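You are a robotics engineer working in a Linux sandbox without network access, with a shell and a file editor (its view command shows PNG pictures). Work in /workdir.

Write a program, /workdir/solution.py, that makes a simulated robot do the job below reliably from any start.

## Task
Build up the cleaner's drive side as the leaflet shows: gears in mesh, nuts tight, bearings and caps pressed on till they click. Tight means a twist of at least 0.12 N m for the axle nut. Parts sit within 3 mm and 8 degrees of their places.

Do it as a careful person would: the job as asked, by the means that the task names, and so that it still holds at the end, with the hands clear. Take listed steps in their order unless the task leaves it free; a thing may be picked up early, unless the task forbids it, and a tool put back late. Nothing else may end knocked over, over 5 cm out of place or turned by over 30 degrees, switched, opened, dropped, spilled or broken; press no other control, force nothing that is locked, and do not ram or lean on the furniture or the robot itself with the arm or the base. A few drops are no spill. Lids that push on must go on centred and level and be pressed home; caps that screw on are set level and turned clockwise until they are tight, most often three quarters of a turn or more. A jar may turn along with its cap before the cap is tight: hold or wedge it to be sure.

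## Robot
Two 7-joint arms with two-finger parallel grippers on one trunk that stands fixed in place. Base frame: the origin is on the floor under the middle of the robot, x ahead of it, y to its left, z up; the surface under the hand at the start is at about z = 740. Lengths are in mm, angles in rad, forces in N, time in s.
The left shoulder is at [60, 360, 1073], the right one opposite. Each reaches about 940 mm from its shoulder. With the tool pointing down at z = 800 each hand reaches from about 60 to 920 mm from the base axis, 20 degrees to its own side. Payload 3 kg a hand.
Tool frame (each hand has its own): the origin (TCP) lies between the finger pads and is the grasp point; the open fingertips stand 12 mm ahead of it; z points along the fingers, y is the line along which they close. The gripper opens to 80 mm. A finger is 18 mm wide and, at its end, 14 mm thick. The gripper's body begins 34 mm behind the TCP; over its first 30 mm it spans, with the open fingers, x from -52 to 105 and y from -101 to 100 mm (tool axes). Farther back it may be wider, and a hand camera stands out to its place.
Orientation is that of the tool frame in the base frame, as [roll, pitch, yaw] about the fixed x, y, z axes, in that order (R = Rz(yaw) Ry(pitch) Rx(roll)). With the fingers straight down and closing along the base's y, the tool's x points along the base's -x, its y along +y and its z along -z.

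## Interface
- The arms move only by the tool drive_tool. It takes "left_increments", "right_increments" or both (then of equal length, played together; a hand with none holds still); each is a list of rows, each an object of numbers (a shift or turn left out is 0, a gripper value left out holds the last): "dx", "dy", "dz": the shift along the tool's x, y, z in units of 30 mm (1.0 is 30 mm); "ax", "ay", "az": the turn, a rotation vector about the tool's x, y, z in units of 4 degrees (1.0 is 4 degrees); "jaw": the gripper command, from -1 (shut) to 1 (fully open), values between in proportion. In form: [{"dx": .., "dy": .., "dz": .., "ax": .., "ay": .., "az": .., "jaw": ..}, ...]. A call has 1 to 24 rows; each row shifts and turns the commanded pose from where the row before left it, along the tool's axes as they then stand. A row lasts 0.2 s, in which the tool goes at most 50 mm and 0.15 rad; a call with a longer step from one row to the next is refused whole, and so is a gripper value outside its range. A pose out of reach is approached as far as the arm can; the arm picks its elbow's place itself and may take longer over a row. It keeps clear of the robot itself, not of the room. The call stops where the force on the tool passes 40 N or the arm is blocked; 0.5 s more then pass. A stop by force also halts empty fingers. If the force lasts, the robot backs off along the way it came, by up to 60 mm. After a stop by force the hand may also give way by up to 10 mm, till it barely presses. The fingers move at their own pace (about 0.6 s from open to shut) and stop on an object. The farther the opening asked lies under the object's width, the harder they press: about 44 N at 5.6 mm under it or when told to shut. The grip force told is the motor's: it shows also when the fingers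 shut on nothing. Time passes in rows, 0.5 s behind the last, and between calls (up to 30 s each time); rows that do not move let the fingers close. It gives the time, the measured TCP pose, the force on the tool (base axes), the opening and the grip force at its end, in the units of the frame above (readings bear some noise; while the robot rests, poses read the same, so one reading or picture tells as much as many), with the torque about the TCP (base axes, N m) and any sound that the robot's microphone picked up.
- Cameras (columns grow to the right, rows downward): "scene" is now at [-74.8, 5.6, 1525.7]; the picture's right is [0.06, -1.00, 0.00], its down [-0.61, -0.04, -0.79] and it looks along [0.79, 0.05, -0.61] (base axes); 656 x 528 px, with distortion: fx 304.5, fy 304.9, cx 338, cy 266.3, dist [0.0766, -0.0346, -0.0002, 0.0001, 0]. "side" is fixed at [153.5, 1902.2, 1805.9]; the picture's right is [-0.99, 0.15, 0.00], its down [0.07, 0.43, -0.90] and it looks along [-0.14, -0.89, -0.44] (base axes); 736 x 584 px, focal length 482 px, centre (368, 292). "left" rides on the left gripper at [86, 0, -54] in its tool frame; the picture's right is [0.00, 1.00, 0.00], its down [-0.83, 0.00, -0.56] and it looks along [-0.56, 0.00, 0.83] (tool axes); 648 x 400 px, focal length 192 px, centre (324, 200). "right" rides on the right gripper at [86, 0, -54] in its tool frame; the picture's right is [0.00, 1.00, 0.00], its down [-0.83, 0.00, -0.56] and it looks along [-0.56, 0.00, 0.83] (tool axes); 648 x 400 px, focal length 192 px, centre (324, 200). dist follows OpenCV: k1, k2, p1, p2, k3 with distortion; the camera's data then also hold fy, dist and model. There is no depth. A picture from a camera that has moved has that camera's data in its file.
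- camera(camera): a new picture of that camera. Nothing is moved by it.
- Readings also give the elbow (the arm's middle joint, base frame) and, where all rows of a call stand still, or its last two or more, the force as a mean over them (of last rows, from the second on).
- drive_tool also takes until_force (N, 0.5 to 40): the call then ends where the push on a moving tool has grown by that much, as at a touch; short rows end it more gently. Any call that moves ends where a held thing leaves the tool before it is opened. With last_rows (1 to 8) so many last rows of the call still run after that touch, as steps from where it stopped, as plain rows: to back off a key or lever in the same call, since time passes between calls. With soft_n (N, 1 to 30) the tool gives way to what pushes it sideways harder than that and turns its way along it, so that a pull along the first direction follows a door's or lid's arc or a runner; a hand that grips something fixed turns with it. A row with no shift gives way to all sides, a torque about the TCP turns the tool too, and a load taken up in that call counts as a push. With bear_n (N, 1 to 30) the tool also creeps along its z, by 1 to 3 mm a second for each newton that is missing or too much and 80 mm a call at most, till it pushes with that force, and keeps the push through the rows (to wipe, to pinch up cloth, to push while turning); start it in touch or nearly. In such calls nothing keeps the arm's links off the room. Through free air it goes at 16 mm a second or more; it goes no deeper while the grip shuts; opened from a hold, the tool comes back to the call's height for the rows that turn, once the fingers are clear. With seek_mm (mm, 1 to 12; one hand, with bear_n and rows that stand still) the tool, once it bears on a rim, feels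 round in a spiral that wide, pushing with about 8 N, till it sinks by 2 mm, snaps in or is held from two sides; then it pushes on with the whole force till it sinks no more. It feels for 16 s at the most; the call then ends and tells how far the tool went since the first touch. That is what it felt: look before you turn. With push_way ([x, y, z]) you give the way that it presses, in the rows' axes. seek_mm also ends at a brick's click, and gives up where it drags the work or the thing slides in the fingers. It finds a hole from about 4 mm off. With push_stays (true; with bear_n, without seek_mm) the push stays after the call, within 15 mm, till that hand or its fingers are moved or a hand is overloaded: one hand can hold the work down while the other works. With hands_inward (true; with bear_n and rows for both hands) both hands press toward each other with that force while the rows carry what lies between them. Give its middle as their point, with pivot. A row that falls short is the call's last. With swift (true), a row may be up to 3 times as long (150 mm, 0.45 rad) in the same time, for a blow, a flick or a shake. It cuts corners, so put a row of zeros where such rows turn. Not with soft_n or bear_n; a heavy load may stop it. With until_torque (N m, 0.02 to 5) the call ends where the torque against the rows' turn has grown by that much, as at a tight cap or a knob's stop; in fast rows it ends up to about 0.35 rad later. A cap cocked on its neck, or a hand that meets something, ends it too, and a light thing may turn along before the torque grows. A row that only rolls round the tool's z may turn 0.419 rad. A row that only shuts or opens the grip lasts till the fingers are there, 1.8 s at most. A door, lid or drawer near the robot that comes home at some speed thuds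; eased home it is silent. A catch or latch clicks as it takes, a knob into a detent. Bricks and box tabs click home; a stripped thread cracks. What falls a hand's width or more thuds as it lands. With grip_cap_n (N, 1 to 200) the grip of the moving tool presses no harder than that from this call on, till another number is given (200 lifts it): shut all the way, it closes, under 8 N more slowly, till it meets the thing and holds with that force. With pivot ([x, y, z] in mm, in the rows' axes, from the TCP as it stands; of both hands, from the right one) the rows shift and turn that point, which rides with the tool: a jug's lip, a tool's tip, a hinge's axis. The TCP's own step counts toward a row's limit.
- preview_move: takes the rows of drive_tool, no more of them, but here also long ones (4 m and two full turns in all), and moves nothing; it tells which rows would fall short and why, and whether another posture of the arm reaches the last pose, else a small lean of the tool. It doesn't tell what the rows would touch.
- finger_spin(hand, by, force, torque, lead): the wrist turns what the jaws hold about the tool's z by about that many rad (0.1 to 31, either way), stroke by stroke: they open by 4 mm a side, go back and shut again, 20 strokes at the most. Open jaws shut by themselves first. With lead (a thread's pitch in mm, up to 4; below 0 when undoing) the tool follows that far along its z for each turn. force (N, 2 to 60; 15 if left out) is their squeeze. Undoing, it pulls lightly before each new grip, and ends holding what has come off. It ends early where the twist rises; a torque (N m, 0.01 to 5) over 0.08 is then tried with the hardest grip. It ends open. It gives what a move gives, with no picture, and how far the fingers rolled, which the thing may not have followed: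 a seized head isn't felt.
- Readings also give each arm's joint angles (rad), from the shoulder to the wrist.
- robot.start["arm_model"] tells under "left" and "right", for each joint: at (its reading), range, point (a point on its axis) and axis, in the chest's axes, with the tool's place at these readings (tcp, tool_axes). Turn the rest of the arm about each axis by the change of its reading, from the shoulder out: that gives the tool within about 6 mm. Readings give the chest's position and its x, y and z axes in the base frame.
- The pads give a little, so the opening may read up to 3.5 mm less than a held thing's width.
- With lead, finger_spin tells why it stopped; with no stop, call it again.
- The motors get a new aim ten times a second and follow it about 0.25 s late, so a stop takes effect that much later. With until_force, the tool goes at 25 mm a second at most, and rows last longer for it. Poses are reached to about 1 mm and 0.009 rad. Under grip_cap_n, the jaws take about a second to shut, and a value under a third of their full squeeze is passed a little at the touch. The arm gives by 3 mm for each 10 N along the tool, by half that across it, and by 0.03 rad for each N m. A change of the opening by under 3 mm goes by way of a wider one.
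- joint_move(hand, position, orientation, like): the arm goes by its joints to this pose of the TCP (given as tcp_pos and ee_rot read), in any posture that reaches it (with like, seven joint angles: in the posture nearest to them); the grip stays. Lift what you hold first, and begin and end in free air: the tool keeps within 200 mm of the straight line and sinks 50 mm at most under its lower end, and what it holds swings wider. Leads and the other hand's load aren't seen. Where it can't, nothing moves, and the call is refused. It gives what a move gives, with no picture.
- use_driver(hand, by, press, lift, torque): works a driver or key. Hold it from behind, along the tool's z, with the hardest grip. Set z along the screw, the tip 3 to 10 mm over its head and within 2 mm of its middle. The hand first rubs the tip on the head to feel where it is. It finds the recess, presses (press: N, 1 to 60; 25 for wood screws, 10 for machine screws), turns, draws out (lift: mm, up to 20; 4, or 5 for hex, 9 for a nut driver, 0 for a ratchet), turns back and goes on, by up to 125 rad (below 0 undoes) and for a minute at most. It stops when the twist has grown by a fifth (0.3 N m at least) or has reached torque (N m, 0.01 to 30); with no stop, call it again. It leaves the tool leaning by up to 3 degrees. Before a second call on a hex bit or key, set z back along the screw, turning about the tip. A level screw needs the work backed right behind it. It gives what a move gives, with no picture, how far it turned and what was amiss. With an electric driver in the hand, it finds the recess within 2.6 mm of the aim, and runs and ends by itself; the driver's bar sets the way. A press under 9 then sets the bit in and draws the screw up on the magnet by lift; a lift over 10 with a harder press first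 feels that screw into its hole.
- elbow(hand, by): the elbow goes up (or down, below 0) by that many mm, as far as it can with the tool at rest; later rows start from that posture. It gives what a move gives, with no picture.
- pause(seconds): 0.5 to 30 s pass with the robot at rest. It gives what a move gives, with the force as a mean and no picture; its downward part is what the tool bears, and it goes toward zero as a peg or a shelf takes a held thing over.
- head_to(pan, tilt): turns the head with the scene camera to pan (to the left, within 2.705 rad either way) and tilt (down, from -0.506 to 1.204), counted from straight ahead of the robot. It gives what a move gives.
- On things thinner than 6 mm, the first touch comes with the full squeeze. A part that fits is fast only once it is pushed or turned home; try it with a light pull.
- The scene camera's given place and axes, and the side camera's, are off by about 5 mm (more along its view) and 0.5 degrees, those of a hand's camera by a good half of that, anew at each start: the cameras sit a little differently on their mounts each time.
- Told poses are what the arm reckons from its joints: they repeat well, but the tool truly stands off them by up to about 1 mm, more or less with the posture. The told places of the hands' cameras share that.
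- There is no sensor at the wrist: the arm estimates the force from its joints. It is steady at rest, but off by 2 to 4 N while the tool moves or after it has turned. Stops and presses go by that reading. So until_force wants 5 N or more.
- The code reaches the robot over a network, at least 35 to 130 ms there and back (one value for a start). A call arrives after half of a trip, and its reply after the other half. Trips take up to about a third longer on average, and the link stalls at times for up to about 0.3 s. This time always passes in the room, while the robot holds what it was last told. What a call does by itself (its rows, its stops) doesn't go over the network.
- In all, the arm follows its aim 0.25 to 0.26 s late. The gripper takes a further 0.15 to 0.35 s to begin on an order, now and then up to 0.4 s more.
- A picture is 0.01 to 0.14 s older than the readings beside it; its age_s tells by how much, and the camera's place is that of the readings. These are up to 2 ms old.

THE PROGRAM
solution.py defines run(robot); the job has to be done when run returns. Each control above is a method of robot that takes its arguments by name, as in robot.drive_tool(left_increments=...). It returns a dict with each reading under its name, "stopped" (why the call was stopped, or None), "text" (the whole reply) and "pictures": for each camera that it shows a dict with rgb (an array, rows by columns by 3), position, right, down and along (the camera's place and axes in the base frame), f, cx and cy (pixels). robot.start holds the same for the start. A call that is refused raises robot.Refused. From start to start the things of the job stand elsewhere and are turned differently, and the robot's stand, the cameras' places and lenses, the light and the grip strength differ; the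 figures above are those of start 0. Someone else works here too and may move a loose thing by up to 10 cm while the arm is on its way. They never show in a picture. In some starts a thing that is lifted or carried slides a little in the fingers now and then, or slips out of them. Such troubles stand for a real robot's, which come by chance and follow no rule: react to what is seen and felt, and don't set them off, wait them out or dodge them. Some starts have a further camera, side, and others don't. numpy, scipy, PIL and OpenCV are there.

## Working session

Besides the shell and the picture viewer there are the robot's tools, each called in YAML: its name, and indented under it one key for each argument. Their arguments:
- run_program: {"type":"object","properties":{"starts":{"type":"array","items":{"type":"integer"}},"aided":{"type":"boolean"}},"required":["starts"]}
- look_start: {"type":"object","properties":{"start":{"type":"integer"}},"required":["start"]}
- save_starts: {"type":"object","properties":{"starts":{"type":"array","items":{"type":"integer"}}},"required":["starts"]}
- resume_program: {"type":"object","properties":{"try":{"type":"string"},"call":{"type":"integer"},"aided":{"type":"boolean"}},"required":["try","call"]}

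Start 0 reads:
clock: 0.0
left_tcp_pos: [491.0, 180.0, 1065.5]
left_ee_rot: [3.141, 0.002, 3.141]
left_wrist_force: [0.0, 0.0, 0.0]
left_ft_torque: [0.0, 0.0, 0.0]
left_width: 80.0
left_grasp_force: 0.1
left_joint angles: [0.258, -0.236, 0.131, 2.346, 0.035, 1.03, 0.368]
left_elbow: [63.2, 348.1, 1399.1]
right_tcp_pos: [584.1, -261.5, 1055.3]
right_ee_rot: [3.141, 0.0, -3.142]
right_wrist_force: [0.0, 0.0, 0.0]
right_ft_torque: [0.0, 0.0, 0.0]
right_width: 80.0
right_grasp_force: 0.0
right_joint angles: [0.103, -0.026, 0.084, 2.143, 0.002, 1.025, 0.183]
right_elbow: [132.9, -346.0, 1391.1]
chest position: [0.0, 0.1, 1073.3]
chest axes: [[1.0, 0.0, 0.0], [0.0, 1.0, 0.0], [0.0, 0.0, 1.0]]
head pan, tilt: [0.063, 0.656]
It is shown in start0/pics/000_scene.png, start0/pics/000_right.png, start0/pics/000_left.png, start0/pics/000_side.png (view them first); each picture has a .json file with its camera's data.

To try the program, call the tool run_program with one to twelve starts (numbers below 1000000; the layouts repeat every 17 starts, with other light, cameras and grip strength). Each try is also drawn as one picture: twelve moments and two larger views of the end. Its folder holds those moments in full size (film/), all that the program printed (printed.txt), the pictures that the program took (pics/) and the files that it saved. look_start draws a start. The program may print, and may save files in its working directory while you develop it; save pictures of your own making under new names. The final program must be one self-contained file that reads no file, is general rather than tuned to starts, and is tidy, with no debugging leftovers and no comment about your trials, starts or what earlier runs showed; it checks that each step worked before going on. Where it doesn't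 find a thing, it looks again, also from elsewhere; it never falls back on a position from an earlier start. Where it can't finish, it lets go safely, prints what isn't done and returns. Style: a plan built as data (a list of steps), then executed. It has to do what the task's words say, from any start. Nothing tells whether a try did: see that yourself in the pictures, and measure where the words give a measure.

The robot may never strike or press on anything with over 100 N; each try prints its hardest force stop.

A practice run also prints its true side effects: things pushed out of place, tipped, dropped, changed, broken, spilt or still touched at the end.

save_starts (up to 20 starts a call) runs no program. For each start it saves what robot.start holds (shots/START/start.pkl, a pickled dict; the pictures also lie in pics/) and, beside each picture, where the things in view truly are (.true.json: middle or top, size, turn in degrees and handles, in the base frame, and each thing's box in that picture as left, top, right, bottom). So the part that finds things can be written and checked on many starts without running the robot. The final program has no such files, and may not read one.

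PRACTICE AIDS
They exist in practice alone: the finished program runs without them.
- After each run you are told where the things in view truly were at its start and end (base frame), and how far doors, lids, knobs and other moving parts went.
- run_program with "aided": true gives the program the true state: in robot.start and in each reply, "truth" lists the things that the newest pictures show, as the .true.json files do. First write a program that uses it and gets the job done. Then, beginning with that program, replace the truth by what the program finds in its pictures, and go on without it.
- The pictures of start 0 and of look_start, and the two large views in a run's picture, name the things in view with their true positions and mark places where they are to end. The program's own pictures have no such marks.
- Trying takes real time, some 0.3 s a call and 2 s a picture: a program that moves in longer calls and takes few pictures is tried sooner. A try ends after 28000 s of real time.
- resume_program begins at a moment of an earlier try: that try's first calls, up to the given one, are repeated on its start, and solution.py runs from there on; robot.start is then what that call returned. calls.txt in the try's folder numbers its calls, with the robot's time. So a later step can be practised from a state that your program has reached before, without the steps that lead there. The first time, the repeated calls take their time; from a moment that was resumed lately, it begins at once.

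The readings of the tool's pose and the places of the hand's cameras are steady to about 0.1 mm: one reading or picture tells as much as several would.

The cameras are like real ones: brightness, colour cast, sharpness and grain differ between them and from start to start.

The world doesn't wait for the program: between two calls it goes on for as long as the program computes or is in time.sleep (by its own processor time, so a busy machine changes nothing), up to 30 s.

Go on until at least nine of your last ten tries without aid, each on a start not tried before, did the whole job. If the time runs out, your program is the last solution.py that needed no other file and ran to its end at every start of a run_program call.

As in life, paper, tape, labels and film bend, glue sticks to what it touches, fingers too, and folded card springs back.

```bash
cd /workdir; ls -laR . | head -60; nproc; free -g; python3 -V; python3 -c "import cv2, scipy, numpy; print(cv2.__version__, scipy.__version__, numpy.__version__)"
```

```text
.:
total 16
drwxr-xr-x  4 agent agent 4096 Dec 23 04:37 .
drwxr-xr-x 22 root  root  4096 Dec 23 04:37 ..
drwxr-xr-x  2 agent agent 4096 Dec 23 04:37 pics
drwxr-xr-x  3 agent agent 4096 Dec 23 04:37 start0

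./pics:
total 8
drwxr-xr-x 2 agent agent 4096 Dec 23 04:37 .
drwxr-xr-x 4 agent agent 4096 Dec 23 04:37 ..

./start0:
total 12
drwxr-xr-x 3 agent agent 4096 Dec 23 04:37 .
drwxr-xr-x 4 agent agent 4096 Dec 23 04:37 ..
drwxr-xr-x 2 agent agent 4096 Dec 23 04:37 pics

./start0/pics:
total 1804
drwxr-xr-x 2 agent agent   4096 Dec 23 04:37 .
drwxr-xr-x 3 agent agent   4096 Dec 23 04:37 ..
-rw-r--r-- 1 agent agent    192 Jan  1  1970 000_left.json
-rw-r--r-- 1 agent agent 315280 Jan  1  1970 000_left.png
-rw-r--r-- 1 agent agent    195 Jan  1  1970 000_right.json
-rw-r--r-- 1 agent agent 374835 Jan  1  1970 000_right.png
-rw-r--r-- 1 agent agent    273 Jan  1  1970 000_scene.json
-rw-r--r-- 1 agent agent 431762 Jan  1  1970 000_scene.png
-rw-r--r-- 1 agent agent    196 Jan  1  1970 000_side.json
-rw-r--r-- 1 agent agent 693173 Jan  1  1970 000_side.png
2
               total        used        free      shared  buff/cache   available
Mem:               3           0           3           0           0           3
Swap:              0           0           0
Python 3.13.15
4.12.0 1.16.1 2.3.5
```

View /workdir/start0/pics/000_scene.png

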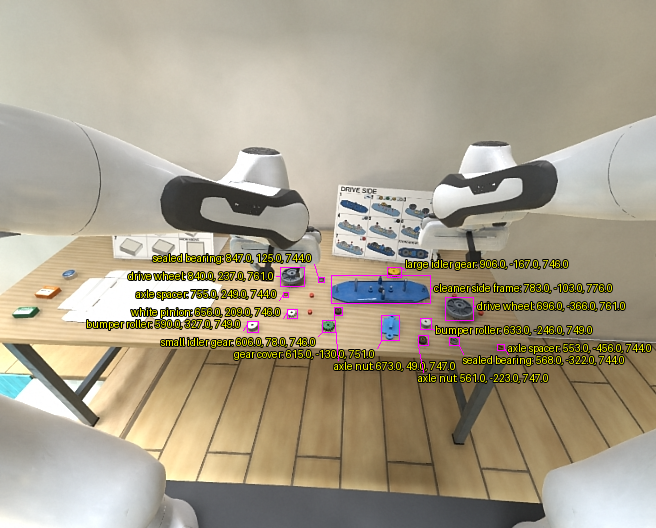

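View /workdir/start0/pics/000_right.png

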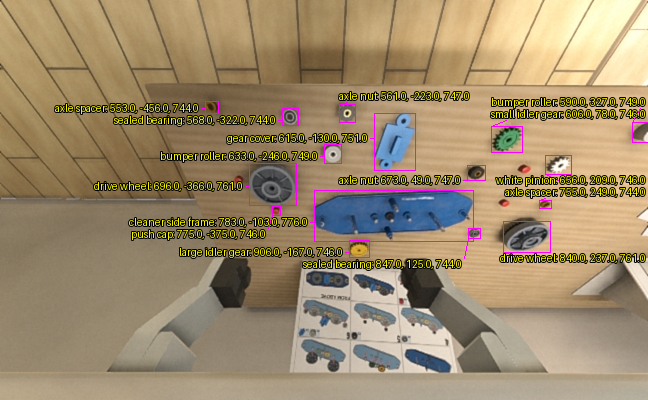

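View /workdir/start0/pics/000_left.png

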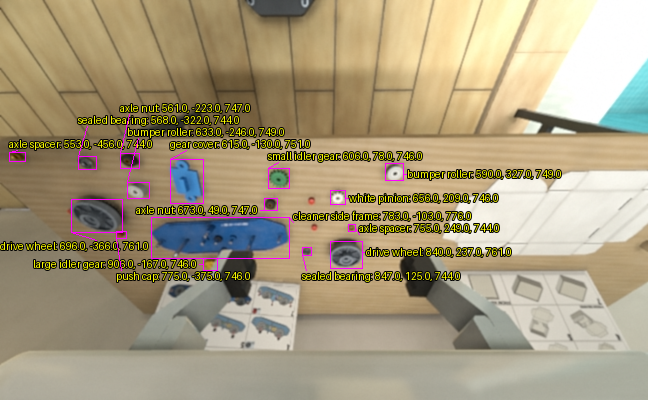

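View /workdir/start0/pics/000_side.png

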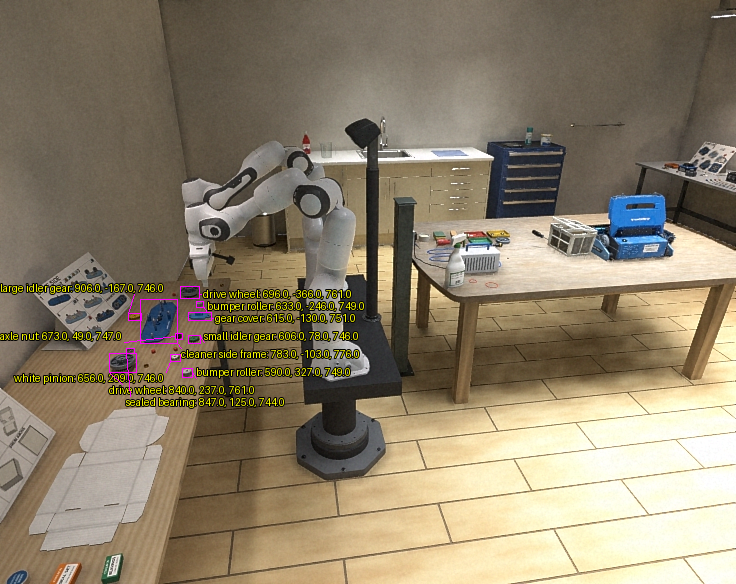

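save_starts:
  starts: [0,1,2,3,4,5,6,7,8,9,10,11,12,13,14,15,16]

```text
shots/0: start.pkl, pics/000_scene.true.json, pics/000_right.true.json, pics/000_left.true.json, pics/000_side.true.json
shots/1: start.pkl, pics/000_scene.true.json, pics/000_right.true.json, pics/000_left.true.json, pics/000_side.true.json
shots/2: start.pkl, pics/000_scene.true.json, pics/000_right.true.json, pics/000_left.true.json, pics/000_side.true.json
shots/3: start.pkl, pics/000_scene.true.json, pics/000_right.true.json, pics/000_left.true.json, pics/000_side.true.json
shots/4: start.pkl, pics/000_scene.true.json, pics/000_right.true.json, pics/000_left.true.json, pics/000_side.true.json
shots/5: start.pkl, pics/000_scene.true.json, pics/000_right.true.json, pics/000_left.true.json, pics/000_side.true.json
shots/6: start.pkl, pics/000_scene.true.json, pics/000_right.true.json, pics/000_left.true.json, pics/000_side.true.json
shots/7: start.pkl, pics/000_scene.true.json, pics/000_right.true.json, pics/000_left.true.json, pics/000_side.true.json
shots/8: start.pkl, pics/000_scene.true.json, pics/000_right.true.json, pics/000_left.true.json, pics/000_side.true.json
shots/9: start.pkl, pics/000_scene.true.json, pics/000_right.true.json, pics/000_left.true.json, pics/000_side.true.json
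shots/10: start.pkl, pics/000_scene.true.json, pics/000_right.true.json, pics/000_left.true.json, pics/000_side.true.json
shots/11: start.pkl, pics/000_scene.true.json, pics/000_right.true.json, pics/000_left.true.json, pics/000_side.true.json
shots/12: start.pkl, pics/000_scene.true.json, pics/000_right.true.json, pics/000_left.true.json, pics/000_side.true.json
shots/13: start.pkl, pics/000_scene.true.json, pics/000_right.true.json, pics/000_left.true.json, pics/000_side.true.json
shots/14: start.pkl, pics/000_scene.true.json, pics/000_right.true.json, pics/000_left.true.json, pics/000_side.true.json
shots/15: start.pkl, pics/000_scene.true.json, pics/000_right.true.json, pics/000_left.true.json, pics/000_side.true.json
shots/16: start.pkl, pics/000_scene.true.json, pics/000_right.true.json, pics/000_left.true.json, pics/000_side.true.json
```

```bash
cd /workdir; cat start0/pics/*.json; ls -R shots | head -40
```

```text
{"position": [404.6, 180.0, 1120.1], "right": [-0.0021, 1.0, -0.0008], "down": [0.8258, 0.0022, 0.564], "along": [0.564, 0.0005, -0.8258], "f": 192.1, "cx": 324.0, "cy": 200.0, "age_s": 0.041}{"position": [496.2, -261.3, 1107.9], "right": [-0.0021, 1.0, -0.0012], "down": [0.8263, 0.0024, 0.5631], "along": [0.5631, 0.0001, -0.8263], "f": 192.1, "cx": 324.0, "cy": 200.0, "age_s": 0.049}{"position": [-74.8, 5.6, 1525.7], "right": [0.0623, -0.9981, 0.0], "down": [-0.6094, -0.0381, -0.7919], "along": [0.7904, 0.0494, -0.6106], "f": 304.5, "cx": 338.0, "cy": 266.3, "fy": 304.9, "dist": [0.0766, -0.0346, -0.0002, 0.0001, 0], "model": "radial", "age_s": 0.044}{"position": [153.5, 1902.2, 1805.9], "right": [-0.988, 0.1545, 0.0], "down": [0.0678, 0.4334, -0.8986], "along": [-0.1389, -0.8878, -0.4387], "f": 481.8, "cx": 368.0, "cy": 292.0, "age_s": 0.078}shots:
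0
1
10
11
12
13
14
15
16
2
3
4
5
6
7
8
9

shots/0:
pics
start.pkl

shots/0/pics:
000_left.json
000_left.png
000_left.true.json
000_right.json
000_right.png
000_right.true.json
000_scene.json
000_scene.png
000_scene.true.json
000_side.json
000_side.png
000_side.true.json

shots/1:
pics
start.pkl
```

```bash
cd /workdir; cat shots/0/pics/000_right.true.json; echo; python3 -c "
import pickle
d=pickle.load(open('shots/0/start.pkl','rb'))
for k,v in d.items():
    if k=='pictures':
        for c,p in v.items(): print(c,{a:(b if a!='rgb' else b.shape) for a,b in p.items()})
    else: print(k,':',v)
"
```

```text
{"time_s": 0.0, "things": [{"name": "cleaner side frame", "centre": [783.0, -103.0, 776.0], "size": [362.0, 116.0, 72.0], "yaw": -86.0, "tilt": 0, "foot_top_z": [740.0, 812.0], "box": [314, 190, 473, 241]}, {"name": "white pinion", "centre": [656.0, 209.0, 746.0], "size": [34.0, 34.0, 12.0], "yaw": 34.0, "tilt": 0, "foot_top_z": [740.0, 752.0], "box": [545, 155, 571, 174]}, {"name": "large idler gear", "centre": [906.0, -167.0, 746.0], "size": [54.0, 54.0, 12.0], "yaw": 166.0, "tilt": 0, "foot_top_z": [740.0, 752.0], "box": [349, 240, 369, 257]}, {"name": "small idler gear", "centre": [606.0, 78.0, 746.0], "size": [44.0, 44.0, 12.0], "yaw": 138.0, "tilt": 0, "foot_top_z": [740.0, 752.0], "box": [491, 126, 522, 152]}, {"name": "axle spacer", "centre": [755.0, 249.0, 744.0], "size": [18.0, 18.0, 8.0], "yaw": 56.0, "tilt": 0, "foot_top_z": [740.0, 748.0], "box": [539, 200, 551, 208]}, {"name": "drive wheel", "centre": [840.0, 237.0, 761.0], "size": [92.0, 92.0, 43.0], "yaw": 171.0, "tilt": 0, "foot_top_z": [740.0, 783.0], "box": [503, 221, 550, 252]}, {"name": "bumper roller", "centre": [590.0, 327.0, 749.0], "size": [33.0, 33.0, 18.0], "yaw": -174.0, "tilt": 0, "foot_top_z":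 [740.0, 758.0], "box": [632, 122, 648, 142]}, {"name": "axle spacer", "centre": [553.0, -456.0, 744.0], "size": [18.0, 18.0, 8.0], "yaw": 157.0, "tilt": 0, "foot_top_z": [740.0, 748.0], "box": [205, 101, 218, 113]}, {"name": "drive wheel", "centre": [696.0, -366.0, 761.0], "size": [92.0, 92.0, 43.0], "yaw": 174.0, "tilt": 0, "foot_top_z": [740.0, 783.0], "box": [249, 163, 296, 205]}, {"name": "bumper roller", "centre": [633.0, -246.0, 749.0], "size": [33.0, 33.0, 18.0], "yaw": -82.0, "tilt": 0, "foot_top_z": [740.0, 758.0], "box": [324, 144, 341, 163]}, {"name": "gear cover", "centre": [615.0, -130.0, 751.0], "size": [54.0, 107.0, 22.0], "yaw": -100.0, "tilt": 0, "foot_top_z": [740.0, 762.0], "box": [374, 113, 415, 170]}, {"name": "sealed bearing", "centre": [847.0, 125.0, 744.0], "size": [26.0, 26.0, 8.0], "yaw": 174.0, "tilt": 0, "foot_top_z": [740.0, 748.0], "box": [468, 228, 480, 238]}, {"name": "axle nut", "centre": [673.0, 49.0, 747.0], "size": [28.0, 26.0, 15.0], "yaw": 160.0, "tilt": 0, "foot_top_z": [740.0, 755.0], "box": [467, 165, 485, 180]}, {"name": "sealed bearing", "centre": [568.0, -322.0, 744.0], "size": [26.0, 26.0, 8.0], "yaw": -123.0, "tilt": 0, "foot_top_z": [740.0, 748.0], "box": [282, 108, 298, 125]}, {"name": "axle nut", "centre": [561.0, -223.0, 747.0], "size": [28.0, 26.0, 15.0], "yaw": -12.0, "tilt": 0, "foot_top_z": [740.0, 755.0], "box": [339, 104, 355, 122]}, {"name": "push cap", "centre": [775.0, -375.0, 746.0], "size": [17.0, 17.0, 12.0], "yaw": 86.0, "tilt": 0, "foot_top_z": [740.0, 752.0], "box": [272, 206, 280, 215]}]}
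stopped : None
text : clock: 0.0
left_tcp_pos: [491.0, 180.0, 1065.5]
left_ee_rot: [3.141, 0.002, 3.141]
left_wrist_force: [0.0, 0.0, 0.0]
left_ft_torque: [0.0, 0.0, 0.0]
left_width: 80.0
left_grasp_force: 0.1
left_joint angles: [0.258, -0.236, 0.131, 2.346, 0.035, 1.03, 0.368]
left_elbow: [63.2, 348.1, 1399.1]
right_tcp_pos: [584.1, -261.5, 1055.3]
right_ee_rot: [3.141, 0.0, -3.142]
right_wrist_force: [0.0, 0.0, 0.0]
right_ft_torque: [0.0, 0.0, 0.0]
right_width: 80.0
right_grasp_force: 0.0
right_joint angles: [0.103, -0.026, 0.084, 2.143, 0.002, 1.025, 0.183]
right_elbow: [132.9, -346.0, 1391.1]
chest position: [0.0, 0.1, 1073.3]
chest axes: [[1.0, 0.0, 0.0], [0.0, 1.0, 0.0], [0.0, 0.0, 1.0]]
head pan, tilt: [0.063, 0.656]
clock : 0.0
left_tcp_pos : [491.0, 180.0, 1065.5]
left_ee_rot : [3.141, 0.002, 3.141]
left_wrist_force : [0.0, 0.0, 0.0]
left_ft_torque : [0.0, 0.0, 0.0]
left_width : 80.0
left_grasp_force : 0.1
left_joint angles : [0.258, -0.236, 0.131, 2.346, 0.035, 1.03, 0.368]
left_elbow : [63.2, 348.1, 1399.1]
right_tcp_pos : [584.1, -261.5, 1055.3]
right_ee_rot : [3.141, 0.0, -3.142]
right_wrist_force : [0.0, 0.0, 0.0]
right_ft_torque : [0.0, 0.0, 0.0]
right_width : 80.0
right_grasp_force : 0.0
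right_joint angles : [0.103, -0.026, 0.084, 2.143, 0.002, 1.025, 0.183]
right_elbow : [132.9, -346.0, 1391.1]
chest position : [0.0, 0.1, 1073.3]
chest axes : [[1.0, 0.0, 0.0], [0.0, 1.0, 0.0], [0.0, 0.0, 1.0]]
head pan, tilt : [0.063, 0.656]
scene {'position': array([ -74.8,    5.6, 1525.7]), 'right': array([ 0.0623, -0.9981,  0.    ]), 'down': array([-0.6094, -0.0381, -0.7919]), 'along': array([ 0.7904,  0.0494, -0.6106]), 'f': 304.5, 'cx': 338.0, 'cy': 266.3, 'fy': 304.9, 'dist': array([ 0.0766, -0.0346, -0.0002,  0.0001,  0.    ]), 'model': 'radial', 'age_s': 0.044, 'rgb': (528, 656, 3)}
right {'position': array([ 496.2, -261.3, 1107.9]), 'right': array([-0.0021,  1.    , -0.0012]), 'down': array([0.8263, 0.0024, 0.5631]), 'along': array([ 5.631e-01,  1.000e-04, -8.263e-01]), 'f': 192.1, 'cx': 324.0, 'cy': 200.0, 'age_s': 0.049, 'rgb': (400, 648, 3)}
left {'position': array([ 404.6,  180. , 1120.1]), 'right': array([-2.1e-03,  1.0e+00, -8.0e-04]), 'down': array([0.8258, 0.0022, 0.564 ]), 'along': array([ 5.640e-01,  5.000e-04, -8.258e-01]), 'f': 192.1, 'cx': 324.0, 'cy': 200.0, 'age_s': 0.041, 'rgb': (400, 648, 3)}
side {'position': array([ 153.5, 1902.2, 1805.9]), 'right': array([-0.988 ,  0.1545,  0.    ]), 'down': array([ 0.0678,  0.4334, -0.8986]), 'along': array([-0.1389, -0.8878, -0.4387]), 'f': 481.8, 'cx': 368.0, 'cy': 292.0, 'age_s': 0.078, 'rgb': (584, 736, 3)}
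arm_model : {'left': {'at': [0.25883, -0.23562, 0.13073, 2.34537, 0.03456, 1.02887, 0.36861], 'range': [[-2.86234, 2.86234], [-1.72788, 1.72788], [-2.86234, 2.86234], [0.10472, 3.03687], [-2.86234, 2.86234], [-0.57596, 3.12414], [-3.64774, 2.07694]], 'point': [[60.0, 360.0, 0.0], [60.0, 360.0, 0.0], [-11.3, 378.9, 307.3], [62.8, 348.1, 326.4], [408.6, 211.8, 199.4], [408.6, 211.8, 199.4], [490.9, 180.2, 92.5]], 'axis': [[0.0, 0.0, -1.0], [0.256, 0.9667, 0.0], [0.2256, -0.0597, -0.9724], [0.3763, 0.926, 0.0304], [-0.8, 0.3082, 0.5147], [0.3599, 0.933, 0.0008], [-0.0014, -0.0003, 1.0]], 'slides': [False, False, False, False, False, False, False], 'tcp': [491.0, 180.2, -7.5], 'tool_axes': [[-1.0, -0.0005, -0.0014], [-0.0005, 1.0, 0.0003], [0.0014, 0.0003, -1.0]]}, 'right': {'at': [0.10263, -0.02688, 0.0829, 2.14326, 0.00262, 1.02468, 0.18361], 'range': [[-2.86234, 2.86234], [-1.72788, 1.72788], [-2.86234, 2.86234], [0.10472, 3.03687], [-2.86234, 2.86234], [-0.57596, 3.12414], [-3.64774, 2.07694]], 'point': [[60.0, -360.0, 0.0], [60.0, -360.0, 0.0], [51.6, -360.9, 315.9], [132.6, -345.7, 318.1], [497.4, -277.5, 189.3], [497.4, -277.5, 189.3], [583.9, -261.4, 82.3]], 'axis': [[0.0, 0.0, 1.0], [-0.1024, 0.9947, 0.0], [-0.0267, -0.0027, 0.9996], [-0.1844, 0.9829, -0.0022], [0.8403, 0.1565, -0.519], [-0.1831, 0.9831, -0.0001], [0.0003, 0.0, -1.0]], 'slides': [False, False, False, False, False, False, False], 'tcp': [583.9, -261.4, -17.7], 'tool_axes': [[-1.0, -0.0006, -0.0003], [-0.0006, 1.0, 0.0], [0.0003, 0.0, -1.0]]}}
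```

look_start:
  start: 1

```text
clock: 0.0
left_tcp_pos: [644.5, 222.4, 1082.9]
left_ee_rot: [3.141, -0.002, 3.14]
left_wrist_force: [0.0, 0.0, 0.0]
left_ft_torque: [0.0, 0.0, 0.0]
left_width: 80.0
left_grasp_force: 0.1
left_joint angles: [0.129, 0.152, 0.108, 1.845, -0.017, 1.148, 0.243]
left_elbow: [187.0, 335.0, 1373.0]
right_tcp_pos: [579.4, -200.5, 1008.4]
right_ee_rot: [3.142, 0.0, 3.142]
right_wrist_force: [0.0, 0.0, 0.0]
right_ft_torque: [0.0, 0.0, 0.0]
right_width: 80.0
right_grasp_force: 0.1
right_joint angles: [0.208, 0.058, 0.091, 2.168, -0.007, 0.916, 0.302]
right_elbow: [157.1, -332.1, 1384.1]
chest position: [-0.1, 0.2, 1072.8]
chest axes: [[1.0, 0.0, 0.0], [0.0, 1.0, 0.0], [0.0, 0.0, 1.0]]
head pan, tilt: [-0.122, 0.787]
pictures: runs/002_start1/pics/000_scene.png, runs/002_start1/pics/000_right.png, runs/002_start1/pics/000_left.png, runs/002_start1/pics/000_side.png
```

View /workdir/runs/002_start1/pics/000_right.png

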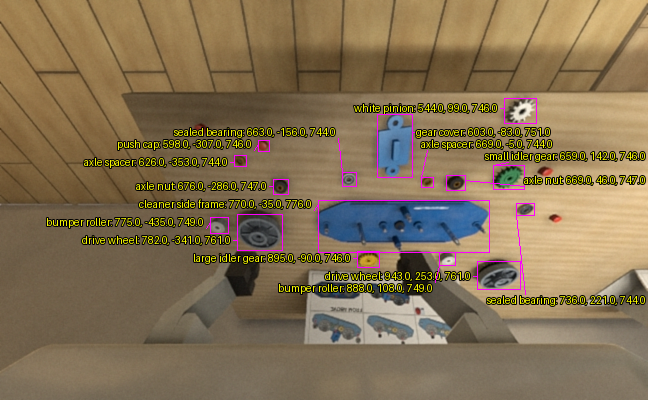

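```bash
cd /workdir; python3 -c "
import json,glob
for s in range(17):
    th={}
    for f in glob.glob(f'shots/{s}/pics/*.true.json'):
        for t in json.load(open(f))['things']:
            th[(t['name'],tuple(t['centre']))]=t
    print('== start',s,len(th), sorted(x.split('_')[-1] for x in glob.glob(f'shots/{s}/pics/*.png')))
    for k in sorted(th):
        t=th[k]; print('  ',t['name'],t['centre'],t['size'],t['yaw'],t['tilt'],[x for x in t if x not in ('name','centre','size','yaw','tilt','foot_top_z','box')])
" > all_truth.txt; head -90 all_truth.txt; grep -E "==|frame" all_truth.txt
```

```text
== start 0 16 ['left.png', 'right.png', 'scene.png', 'side.png']
   axle nut [561.0, -223.0, 747.0] [28.0, 26.0, 15.0] -12.0 0 []
   axle nut [673.0, 49.0, 747.0] [28.0, 26.0, 15.0] 160.0 0 []
   axle spacer [553.0, -456.0, 744.0] [18.0, 18.0, 8.0] 157.0 0 []
   axle spacer [755.0, 249.0, 744.0] [18.0, 18.0, 8.0] 56.0 0 []
   bumper roller [590.0, 327.0, 749.0] [33.0, 33.0, 18.0] -174.0 0 []
   bumper roller [633.0, -246.0, 749.0] [33.0, 33.0, 18.0] -82.0 0 []
   cleaner side frame [783.0, -103.0, 776.0] [362.0, 116.0, 72.0] -86.0 0 []
   drive wheel [696.0, -366.0, 761.0] [92.0, 92.0, 43.0] 174.0 0 []
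   drive wheel [840.0, 237.0, 761.0] [92.0, 92.0, 43.0] 171.0 0 []
   gear cover [615.0, -130.0, 751.0] [54.0, 107.0, 22.0] -100.0 0 []
   large idler gear [906.0, -167.0, 746.0] [54.0, 54.0, 12.0] 166.0 0 []
   push cap [775.0, -375.0, 746.0] [17.0, 17.0, 12.0] 86.0 0 []
   sealed bearing [568.0, -322.0, 744.0] [26.0, 26.0, 8.0] -123.0 0 []
   sealed bearing [847.0, 125.0, 744.0] [26.0, 26.0, 8.0] 174.0 0 []
   small idler gear [606.0, 78.0, 746.0] [44.0, 44.0, 12.0] 138.0 0 []
   white pinion [656.0, 209.0, 746.0] [34.0, 34.0, 12.0] 34.0 0 []
== start 1 16 ['left.png', 'right.png', 'scene.png', 'side.png']
   axle nut [669.0, 46.0, 747.0] [28.0, 26.0, 15.0] -166.0 0 []
   axle nut [676.0, -286.0, 747.0] [28.0, 26.0, 15.0] -46.0 0 []
   axle spacer [626.0, -353.0, 744.0] [18.0, 18.0, 8.0] -36.0 0 []
   axle spacer [669.0, -5.0, 744.0] [18.0, 18.0, 8.0] 2.0 0 []
   bumper roller [775.0, -435.0, 749.0] [33.0, 33.0, 18.0] -96.0 0 []
   bumper roller [888.0, 108.0, 749.0] [33.0, 33.0, 18.0] 74.0 0 []
   cleaner side frame [770.0, -35.0, 776.0] [362.0, 116.0, 72.0] -90.0 0 []
   drive wheel [782.0, -341.0, 761.0] [92.0, 92.0, 43.0] 171.0 0 []
   drive wheel [943.0, 253.0, 761.0] [92.0, 92.0, 43.0] -23.0 0 []
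   gear cover [603.0, -83.0, 751.0] [54.0, 107.0, 22.0] -82.0 0 []
   large idler gear [895.0, -90.0, 746.0] [54.0, 54.0, 12.0] -98.0 0 []
   push cap [598.0, -307.0, 746.0] [17.0, 17.0, 12.0] -100.0 0 []
   sealed bearing [663.0, -156.0, 744.0] [26.0, 26.0, 8.0] -77.0 0 []
   sealed bearing [736.0, 221.0, 744.0] [26.0, 26.0, 8.0] 130.0 0 []
   small idler gear [659.0, 142.0, 746.0] [44.0, 44.0, 12.0] -67.0 0 []
   white pinion [544.0, 99.0, 746.0] [34.0, 34.0, 12.0] -141.0 0 []
== start 2 16 ['left.png', 'right.png', 'scene.png', 'side.png']
   axle nut [669.0, 167.0, 747.0] [28.0, 26.0, 15.0] -149.0 0 []
   axle nut [809.0, -451.0, 747.0] [28.0, 26.0, 15.0] -31.0 0 []
   axle spacer [713.0, 292.0, 744.0] [18.0, 18.0, 8.0] 16.0 0 []
   axle spacer [798.0, -276.0, 744.0] [18.0, 18.0, 8.0] -139.0 0 []
   bumper roller [618.0, 364.0, 749.0] [33.0, 33.0, 18.0] -52.0 0 []
   bumper roller [620.0, -147.0, 749.0] [33.0, 33.0, 18.0] 121.0 0 []
   cleaner side frame [783.0, -32.0, 776.0] [362.0, 116.0, 72.0] -92.0 0 []
   drive wheel [634.0, -386.0, 761.0] [92.0, 92.0, 43.0] 16.0 0 []
   drive wheel [927.0, 300.0, 761.0] [92.0, 92.0, 43.0] -131.0 0 []
   gear cover [593.0, 11.0, 751.0] [54.0, 107.0, 22.0] -33.0 0 []
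   large idler gear [615.0, -269.0, 746.0] [54.0, 54.0, 12.0] 47.0 0 []
   push cap [682.0, -198.0, 746.0] [17.0, 17.0, 12.0] -29.0 0 []
   sealed bearing [666.0, 110.0, 744.0] [26.0, 26.0, 8.0] -79.0 0 []
   sealed bearing [726.0, -282.0, 744.0] [26.0, 26.0, 8.0] -118.0 0 []
   small idler gear [894.0, 84.0, 746.0] [44.0, 44.0, 12.0] 85.0 0 []
   white pinion [700.0, 221.0, 746.0] [34.0, 34.0, 12.0] 93.0 0 []
== start 3 16 ['left.png', 'right.png', 'scene.png', 'side.png']
   axle nut [680.0, -385.0, 747.0] [28.0, 26.0, 15.0] 132.0 0 []
   axle nut [883.0, 254.0, 747.0] [28.0, 26.0, 15.0] -167.0 0 []
   axle spacer [824.0, 366.0, 744.0] [18.0, 18.0, 8.0] -46.0 0 []
   axle spacer [893.0, -191.0, 744.0] [18.0, 18.0, 8.0] -121.0 0 []
   bumper roller [567.0, -515.0, 749.0] [33.0, 33.0, 18.0] 37.0 0 []
   bumper roller [656.0, 284.0, 749.0] [33.0, 33.0, 18.0] -151.0 0 []
   cleaner side frame [760.0, -103.0, 776.0] [362.0, 116.0, 72.0] -92.0 0 []
   drive wheel [695.0, 186.0, 761.0] [92.0, 92.0, 43.0] 167.0 0 []
   drive wheel [824.0, -381.0, 761.0] [92.0, 92.0, 43.0] -119.0 0 []
   gear cover [625.0, -131.0, 751.0] [54.0, 107.0, 22.0] -88.0 0 []
   large idler gear [614.0, -219.0, 746.0] [54.0, 54.0, 12.0] -21.0 0 []
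   push cap [648.0, -339.0, 746.0] [17.0, 17.0, 12.0] -29.0 0 []
   sealed bearing [722.0, -471.0, 744.0] [26.0, 26.0, 8.0] 85.0 0 []
   sealed bearing [884.0, -122.0, 744.0] [26.0, 26.0, 8.0] 168.0 0 []
   small idler gear [597.0, 61.0, 746.0] [44.0, 44.0, 12.0] -34.0 0 []
   white pinion [603.0, -27.0, 746.0] [34.0, 34.0, 12.0] -80.0 0 []
== start 4 16 ['left.png', 'right.png', 'scene.png', 'side.png']
   axle nut [652.0, 356.0, 747.0] [28.0, 26.0, 15.0] -122.0 0 []
   axle nut [887.0, -447.0, 747.0] [28.0, 26.0, 15.0] -29.0 0 []
   axle spacer [540.0, -122.0, 744.0] [18.0, 18.0, 8.0] 51.0 0 []
   axle spacer [725.0, 387.0, 744.0] [18.0, 18.0, 8.0] 122.0 0 []
   bumper roller [600.0, 164.0, 749.0] [33.0, 33.0, 18.0] -83.0 0 []
   bumper roller [686.0, -339.0, 749.0] [33.0, 33.0, 18.0] -10.0 0 []
   cleaner side frame [841.0, -68.0, 776.0] [362.0, 116.0, 72.0] -93.0 0 []
   drive wheel [780.0, -325.0, 761.0] [92.0, 92.0, 43.0] -95.0 0 []
   drive wheel [788.0, 213.0, 761.0] [92.0, 92.0, 43.0] 72.0 0 []
   gear cover [623.0, -20.0, 751.0] [54.0, 107.0, 22.0] -98.0 0 []
   large idler gear [606.0, -270.0, 746.0] [54.0, 54.0, 12.0] -42.0 0 []
   push cap [748.0, -431.0, 746.0] [17.0, 17.0, 12.0] -91.0 0 []
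   sealed bearing [664.0, -421.0, 744.0] [26.0, 26.0, 8.0] -160.0 0 []
   sealed bearing [820.0, 328.0, 744.0] [26.0, 26.0, 8.0] -3.0 0 []
   small idler gear [642.0, 95.0, 746.0] [44.0, 44.0, 12.0] 123.0 0 []
   white pinion [649.0, -138.0, 746.0] [34.0, 34.0, 12.0] 40.0 0 []
== start 5 16 ['left.png', 'right.png', 'scene.png', 'side.png']
   axle nut [642.0, 162.0, 747.0] [28.0, 26.0, 15.0] 171.0 0 []
   axle nut [682.0, -350.0, 747.0] [28.0, 26.0, 15.0] -63.0 0 []
   axle spacer [606.0, 233.0, 744.0] [18.0, 18.0, 8.0] -172.0 0 []
   axle spacer [729.0, -403.0, 744.0] [18.0, 18.0, 8.0] 156.0 0 []
== start 0 16 ['left.png', 'right.png', 'scene.png', 'side.png']
   cleaner side frame [783.0, -103.0, 776.0] [362.0, 116.0, 72.0] -86.0 0 []
== start 1 16 ['left.png', 'right.png', 'scene.png', 'side.png']
   cleaner side frame [770.0, -35.0, 776.0] [362.0, 116.0, 72.0] -90.0 0 []
== start 2 16 ['left.png', 'right.png', 'scene.png', 'side.png']
   cleaner side frame [783.0, -32.0, 776.0] [362.0, 116.0, 72.0] -92.0 0 []
== start 3 16 ['left.png', 'right.png', 'scene.png', 'side.png']
   cleaner side frame [760.0, -103.0, 776.0] [362.0, 116.0, 72.0] -92.0 0 []
== start 4 16 ['left.png', 'right.png', 'scene.png', 'side.png']
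   cleaner side frame [841.0, -68.0, 776.0] [362.0, 116.0, 72.0] -93.0 0 []
== start 5 16 ['left.png', 'right.png', 'scene.png', 'side.png']
   cleaner side frame [856.0, 12.0, 776.0] [362.0, 116.0, 72.0] 86.0 0 []
== start 6 16 ['left.png', 'right.png', 'scene.png', 'side.png']
   cleaner side frame [770.0, 15.0, 776.0] [362.0, 116.0, 72.0] -90.0 0 []
== start 7 16 ['left.png', 'right.png', 'scene.png', 'side.png']
   cleaner side frame [802.0, -29.0, 776.0] [362.0, 116.0, 72.0] -92.0 0 []
== start 8 16 ['left.png', 'right.png', 'scene.png', 'side.png']
   cleaner side frame [774.0, 55.0, 776.0] [362.0, 116.0, 72.0] -89.0 0 []
== start 9 16 ['left.png', 'right.png', 'scene.png', 'side.png']
   cleaner side frame [799.0, 14.0, 776.0] [362.0, 116.0, 72.0] -94.0 0 []
== start 10 16 ['left.png', 'right.png', 'scene.png', 'side.png']
   cleaner side frame [773.0, 57.0, 776.0] [362.0, 116.0, 72.0] -91.0 0 []
== start 11 16 ['left.png', 'right.png', 'scene.png', 'side.png']
   cleaner side frame [735.0, -28.0, 776.0] [362.0, 116.0, 72.0] 174.0 0 []
== start 12 16 ['left.png', 'right.png', 'scene.png', 'side.png']
   cleaner side frame [823.0, -41.0, 776.0] [362.0, 116.0, 72.0] 82.0 0 []
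== start 13 16 ['left.png', 'right.png', 'scene.png', 'side.png']
   cleaner side frame [770.0, 15.0, 776.0] [362.0, 116.0, 72.0] -90.0 0 []
== start 14 16 ['left.png', 'right.png', 'scene.png', 'side.png']
   cleaner side frame [764.0, -41.0, 776.0] [362.0, 116.0, 72.0] -90.0 0 []
== start 15 16 ['left.png', 'right.png', 'scene.png', 'side.png']
   cleaner side frame [795.0, -82.0, 776.0] [362.0, 116.0, 72.0] -90.0 0 []
== start 16 16 ['left.png', 'right.png', 'scene.png', 'side.png']
   cleaner side frame [770.0, 65.0, 776.0] [362.0, 116.0, 72.0] -90.0 0 []
```

```bash
cd /workdir; tail -n +86 all_truth.txt | cut -c1-90 | awk '{ if ($1=="==") {printf "\n%s\n",$0} else {gsub(/\.0/,""); sub(/\] \[.*\] -?[0-9]+ 0 \[\]/,"]"); printf "%s;", $0} }'; python3 -c "
from PIL import Image
import pickle
ims=[Image.fromarray(pickle.load(open(f'shots/{s}/start.pkl','rb'))['pictures']['scene']['rgb']) for s in range(17)]
for k in range(3):
    W=Image.new('RGB',(656*3,528*2))
    for i,im in enumerate(ims[k*6:k*6+6]): W.paste(im,((i%3)*656,(i//3)*528))
    W.save(f'pics/scenes{k}.png')
"
```

```text
== start 5 16 ['left.png', 'right.png', 'scene.png', 'side.png']
   axle nut [642, 162, 747];   axle nut [682, -350, 747];   axle spacer [606, 233, 744];   axle spacer [729, -403, 744];   bumper roller [593, 362, 749];   bumper roller [797, -287, 749];   cleaner side frame [856, 12, 776];   drive wheel [800, 413, 761];   drive wheel [844, -418, 761];   gear cover [625, -21, 751];   large idler gear [723, -172, 746];   push cap [749, -515, 746];   sealed bearing [640, -538, 744];   sealed bearing [727, -40, 744];   small idler gear [578, 139, 746];   white pinion [703, -266, 746];
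== start 6 16 ['left.png', 'right.png', 'scene.png', 'side.png']
   axle nut [806, -360, 747];   axle nut [866, 256, 747];   axle spacer [811, -241, 744];   axle spacer [835, 311, 744];   bumper roller [613, 208, 749];   bumper roller [653, -197, 749];   cleaner side frame [770, 15, 776];   drive wheel [656, 474, 761];   drive wheel [927, -347, 761];   gear cover [598, 22, 751];   large idler gear [623, -96, 746];   push cap [593, -179, 746];   sealed bearing [758, -232, 744];   sealed bearing [860, 165, 744];   small idler gear [705, 298, 746];   white pinion [793, 257, 746];
== start 7 16 ['left.png', 'right.png', 'scene.png', 'side.png']
   axle nut [673, 358, 747];   axle nut [814, -314, 747];   axle spacer [568, 151, 744];   axle spacer [809, -241, 744];   bumper roller [625, 119, 749];   bumper roller [811, -436, 749];   cleaner side frame [802, -29, 776];   drive wheel [713, -342, 761];   drive wheel [816, 272, 761];   gear cover [589, -9, 751];   large idler gear [615, -434, 746];   push cap [623, -244, 746];   sealed bearing [696, -228, 744];   sealed bearing [703, 80, 744];   small idler gear [681, -94, 746];   white pinion [611, -172, 746];
== start 8 16 ['left.png', 'right.png', 'scene.png', 'side.png']
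   axle nut [628, 376, 747];   axle nut [634, -219, 747];   axle spacer [597, 26, 744];   axle spacer [693, -278, 744];   bumper roller [644, 302, 749];   bumper roller [854, -324, 749];   cleaner side frame [774, 55, 776];   drive wheel [810, -230, 761];   drive wheel [912, 428, 761];   gear cover [895, -84, 751];   large idler gear [654, 163, 746];   push cap [688, -227, 746];   sealed bearing [643, 234, 744];   sealed bearing [698, -340, 744];   small idler gear [767, 296, 746];   white pinion [659, 80, 746];
== start 9 16 ['left.png', 'right.png', 'scene.png', 'side.png']
   axle nut [648, 494, 747];   axle nut [780, -240, 747];   axle spacer [631, 143, 744];   axle spacer [720, -419, 744];   bumper roller [630, -83, 749];   bumper roller [633, 315, 749];   cleaner side frame [799, 14, 776];   drive wheel [807, 341, 761];   drive wheel [877, -278, 761];   gear cover [650, 26, 751];   large idler gear [622, -225, 746];   push cap [586, -337, 746];   sealed bearing [653, -405, 744];   sealed bearing [698, 197, 744];   small idler gear [582, 451, 746];   white pinion [663, 258, 746];
== start 10 16 ['left.png', 'right.png', 'scene.png', 'side.png']
   axle nut [623, -324, 747];   axle nut [892, 339, 747];   axle spacer [671, 152, 744];   axle spacer [811, 275, 744];   bumper roller [583, -204, 749];   bumper roller [706, 378, 749];   cleaner side frame [773, 57, 776];   drive wheel [716, -221, 761];   drive wheel [801, 352, 761];   gear cover [605, 25, 751];   large idler gear [646, -74, 746];   push cap [812, -283, 746];   sealed bearing [563, -291, 744];   sealed bearing [895, 161, 744];   small idler gear [594, 440, 746];   white pinion [618, 305, 746];
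== start 11 16 ['left.png', 'right.png', 'scene.png', 'side.png']
   axle nut [558, -325, 747];   axle nut [811, 119, 747];   axle spacer [814, -161, 744];   axle spacer [816, 327, 744];   bumper roller [639, 299, 749];   bumper roller [644, -273, 749];   cleaner side frame [735, -28, 776];   drive wheel [646, 513, 761];   drive wheel [818, -238, 761];   gear cover [676, 155, 751];   large idler gear [661, -190, 746];   push cap [709, -334, 746];   sealed bearing [726, -221, 744];   sealed bearing [734, 264, 744];   small idler gear [811, 259, 746];   white pinion [931, 216, 746];
== start 12 16 ['left.png', 'right.png', 'scene.png', 'side.png']
   axle nut [667, 291, 747];   axle nut [730, -386, 747];   axle spacer [668, -403, 744];   axle spacer [706, 58, 744];   bumper roller [625, 221, 749];   bumper roller [632, -337, 749];   cleaner side frame [823, -41, 776];   drive wheel [775, 309, 761];   drive wheel [823, -322, 761];   gear cover [619, -34, 751];   large idler gear [641, -234, 746];   push cap [632, -457, 746];   sealed bearing [561, -411, 744];   sealed bearing [834, 408, 744];   small idler gear [593, 68, 746];   white pinion [830, 202, 746];
== start 13 16 ['left.png', 'right.png', 'scene.png', 'side.png']
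   axle nut [627, 27, 747];   axle nut [784, -264, 747];   axle spacer [581, 56, 744];   axle spacer [615, -169, 744];   bumper roller [604, 133, 749];   bumper roller [726, -240, 749];   cleaner side frame [770, 15, 776];   drive wheel [793, -417, 761];   drive wheel [955, 360, 761];   gear cover [786, 375, 751];   large idler gear [609, -65, 746];   push cap [670, -150, 746];   sealed bearing [602, -233, 744];   sealed bearing [755, 273, 744];   small idler gear [645, 212, 746];   white pinion [879, -81, 746];
== start 14 16 ['left.png', 'right.png', 'scene.png', 'side.png']
   axle nut [629, 150, 747];   axle nut [883, -152, 747];   axle spacer [700, 315, 744];   axle spacer [716, -417, 744];   bumper roller [633, -429, 749];   bumper roller [692, 216, 749];   cleaner side frame [764, -41, 776];   drive wheel [760, -312, 761];   drive wheel [794, 212, 761];   gear cover [606, -218, 751];   large idler gear [640, 25, 746];   push cap [684, -284, 746];   sealed bearing [886, -217, 744];   sealed bearing [893, 127, 744];   small idler gear [610, 266, 746];   white pinion [863, -30, 746];
== start 15 16 ['left.png', 'right.png', 'scene.png', 'side.png']
   axle nut [713, -469, 747];   axle nut [740, 187, 747];   axle spacer [680, 176, 744];   axle spacer [901, -121, 744];   bumper roller [691, -348, 749];   bumper roller [783, 262, 749];   cleaner side frame [795, -82, 776];   drive wheel [872, -370, 761];   drive wheel [944, 253, 761];   gear cover [642, -68, 751];   large idler gear [635, -206, 746];   push cap [540, -405, 746];   sealed bearing [595, -479, 744];   sealed bearing [786, 420, 744];   small idler gear [557, -172, 746];   white pinion [545, -65, 746];
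== start 16 16 ['left.png', 'right.png', 'scene.png', 'side.png']
   axle nut [627, -347, 747];   axle nut [706, 434, 747];   axle spacer [632, -51, 744];   axle spacer [710, 297, 744];   bumper roller [572, -140, 749];   bumper roller [725, 348, 749];   cleaner side frame [770, 65, 776];   drive wheel [791, -210, 761];   drive wheel [824, 356, 761];   gear cover [902, 155, 751];   large idler gear [639, -255, 746];   push cap [830, -308, 746];   sealed bearing [865, -78, 744];   sealed bearing [885, 465, 744];   small idler gear [606, 350, 746];   white pinion [599, 149, 746];
```

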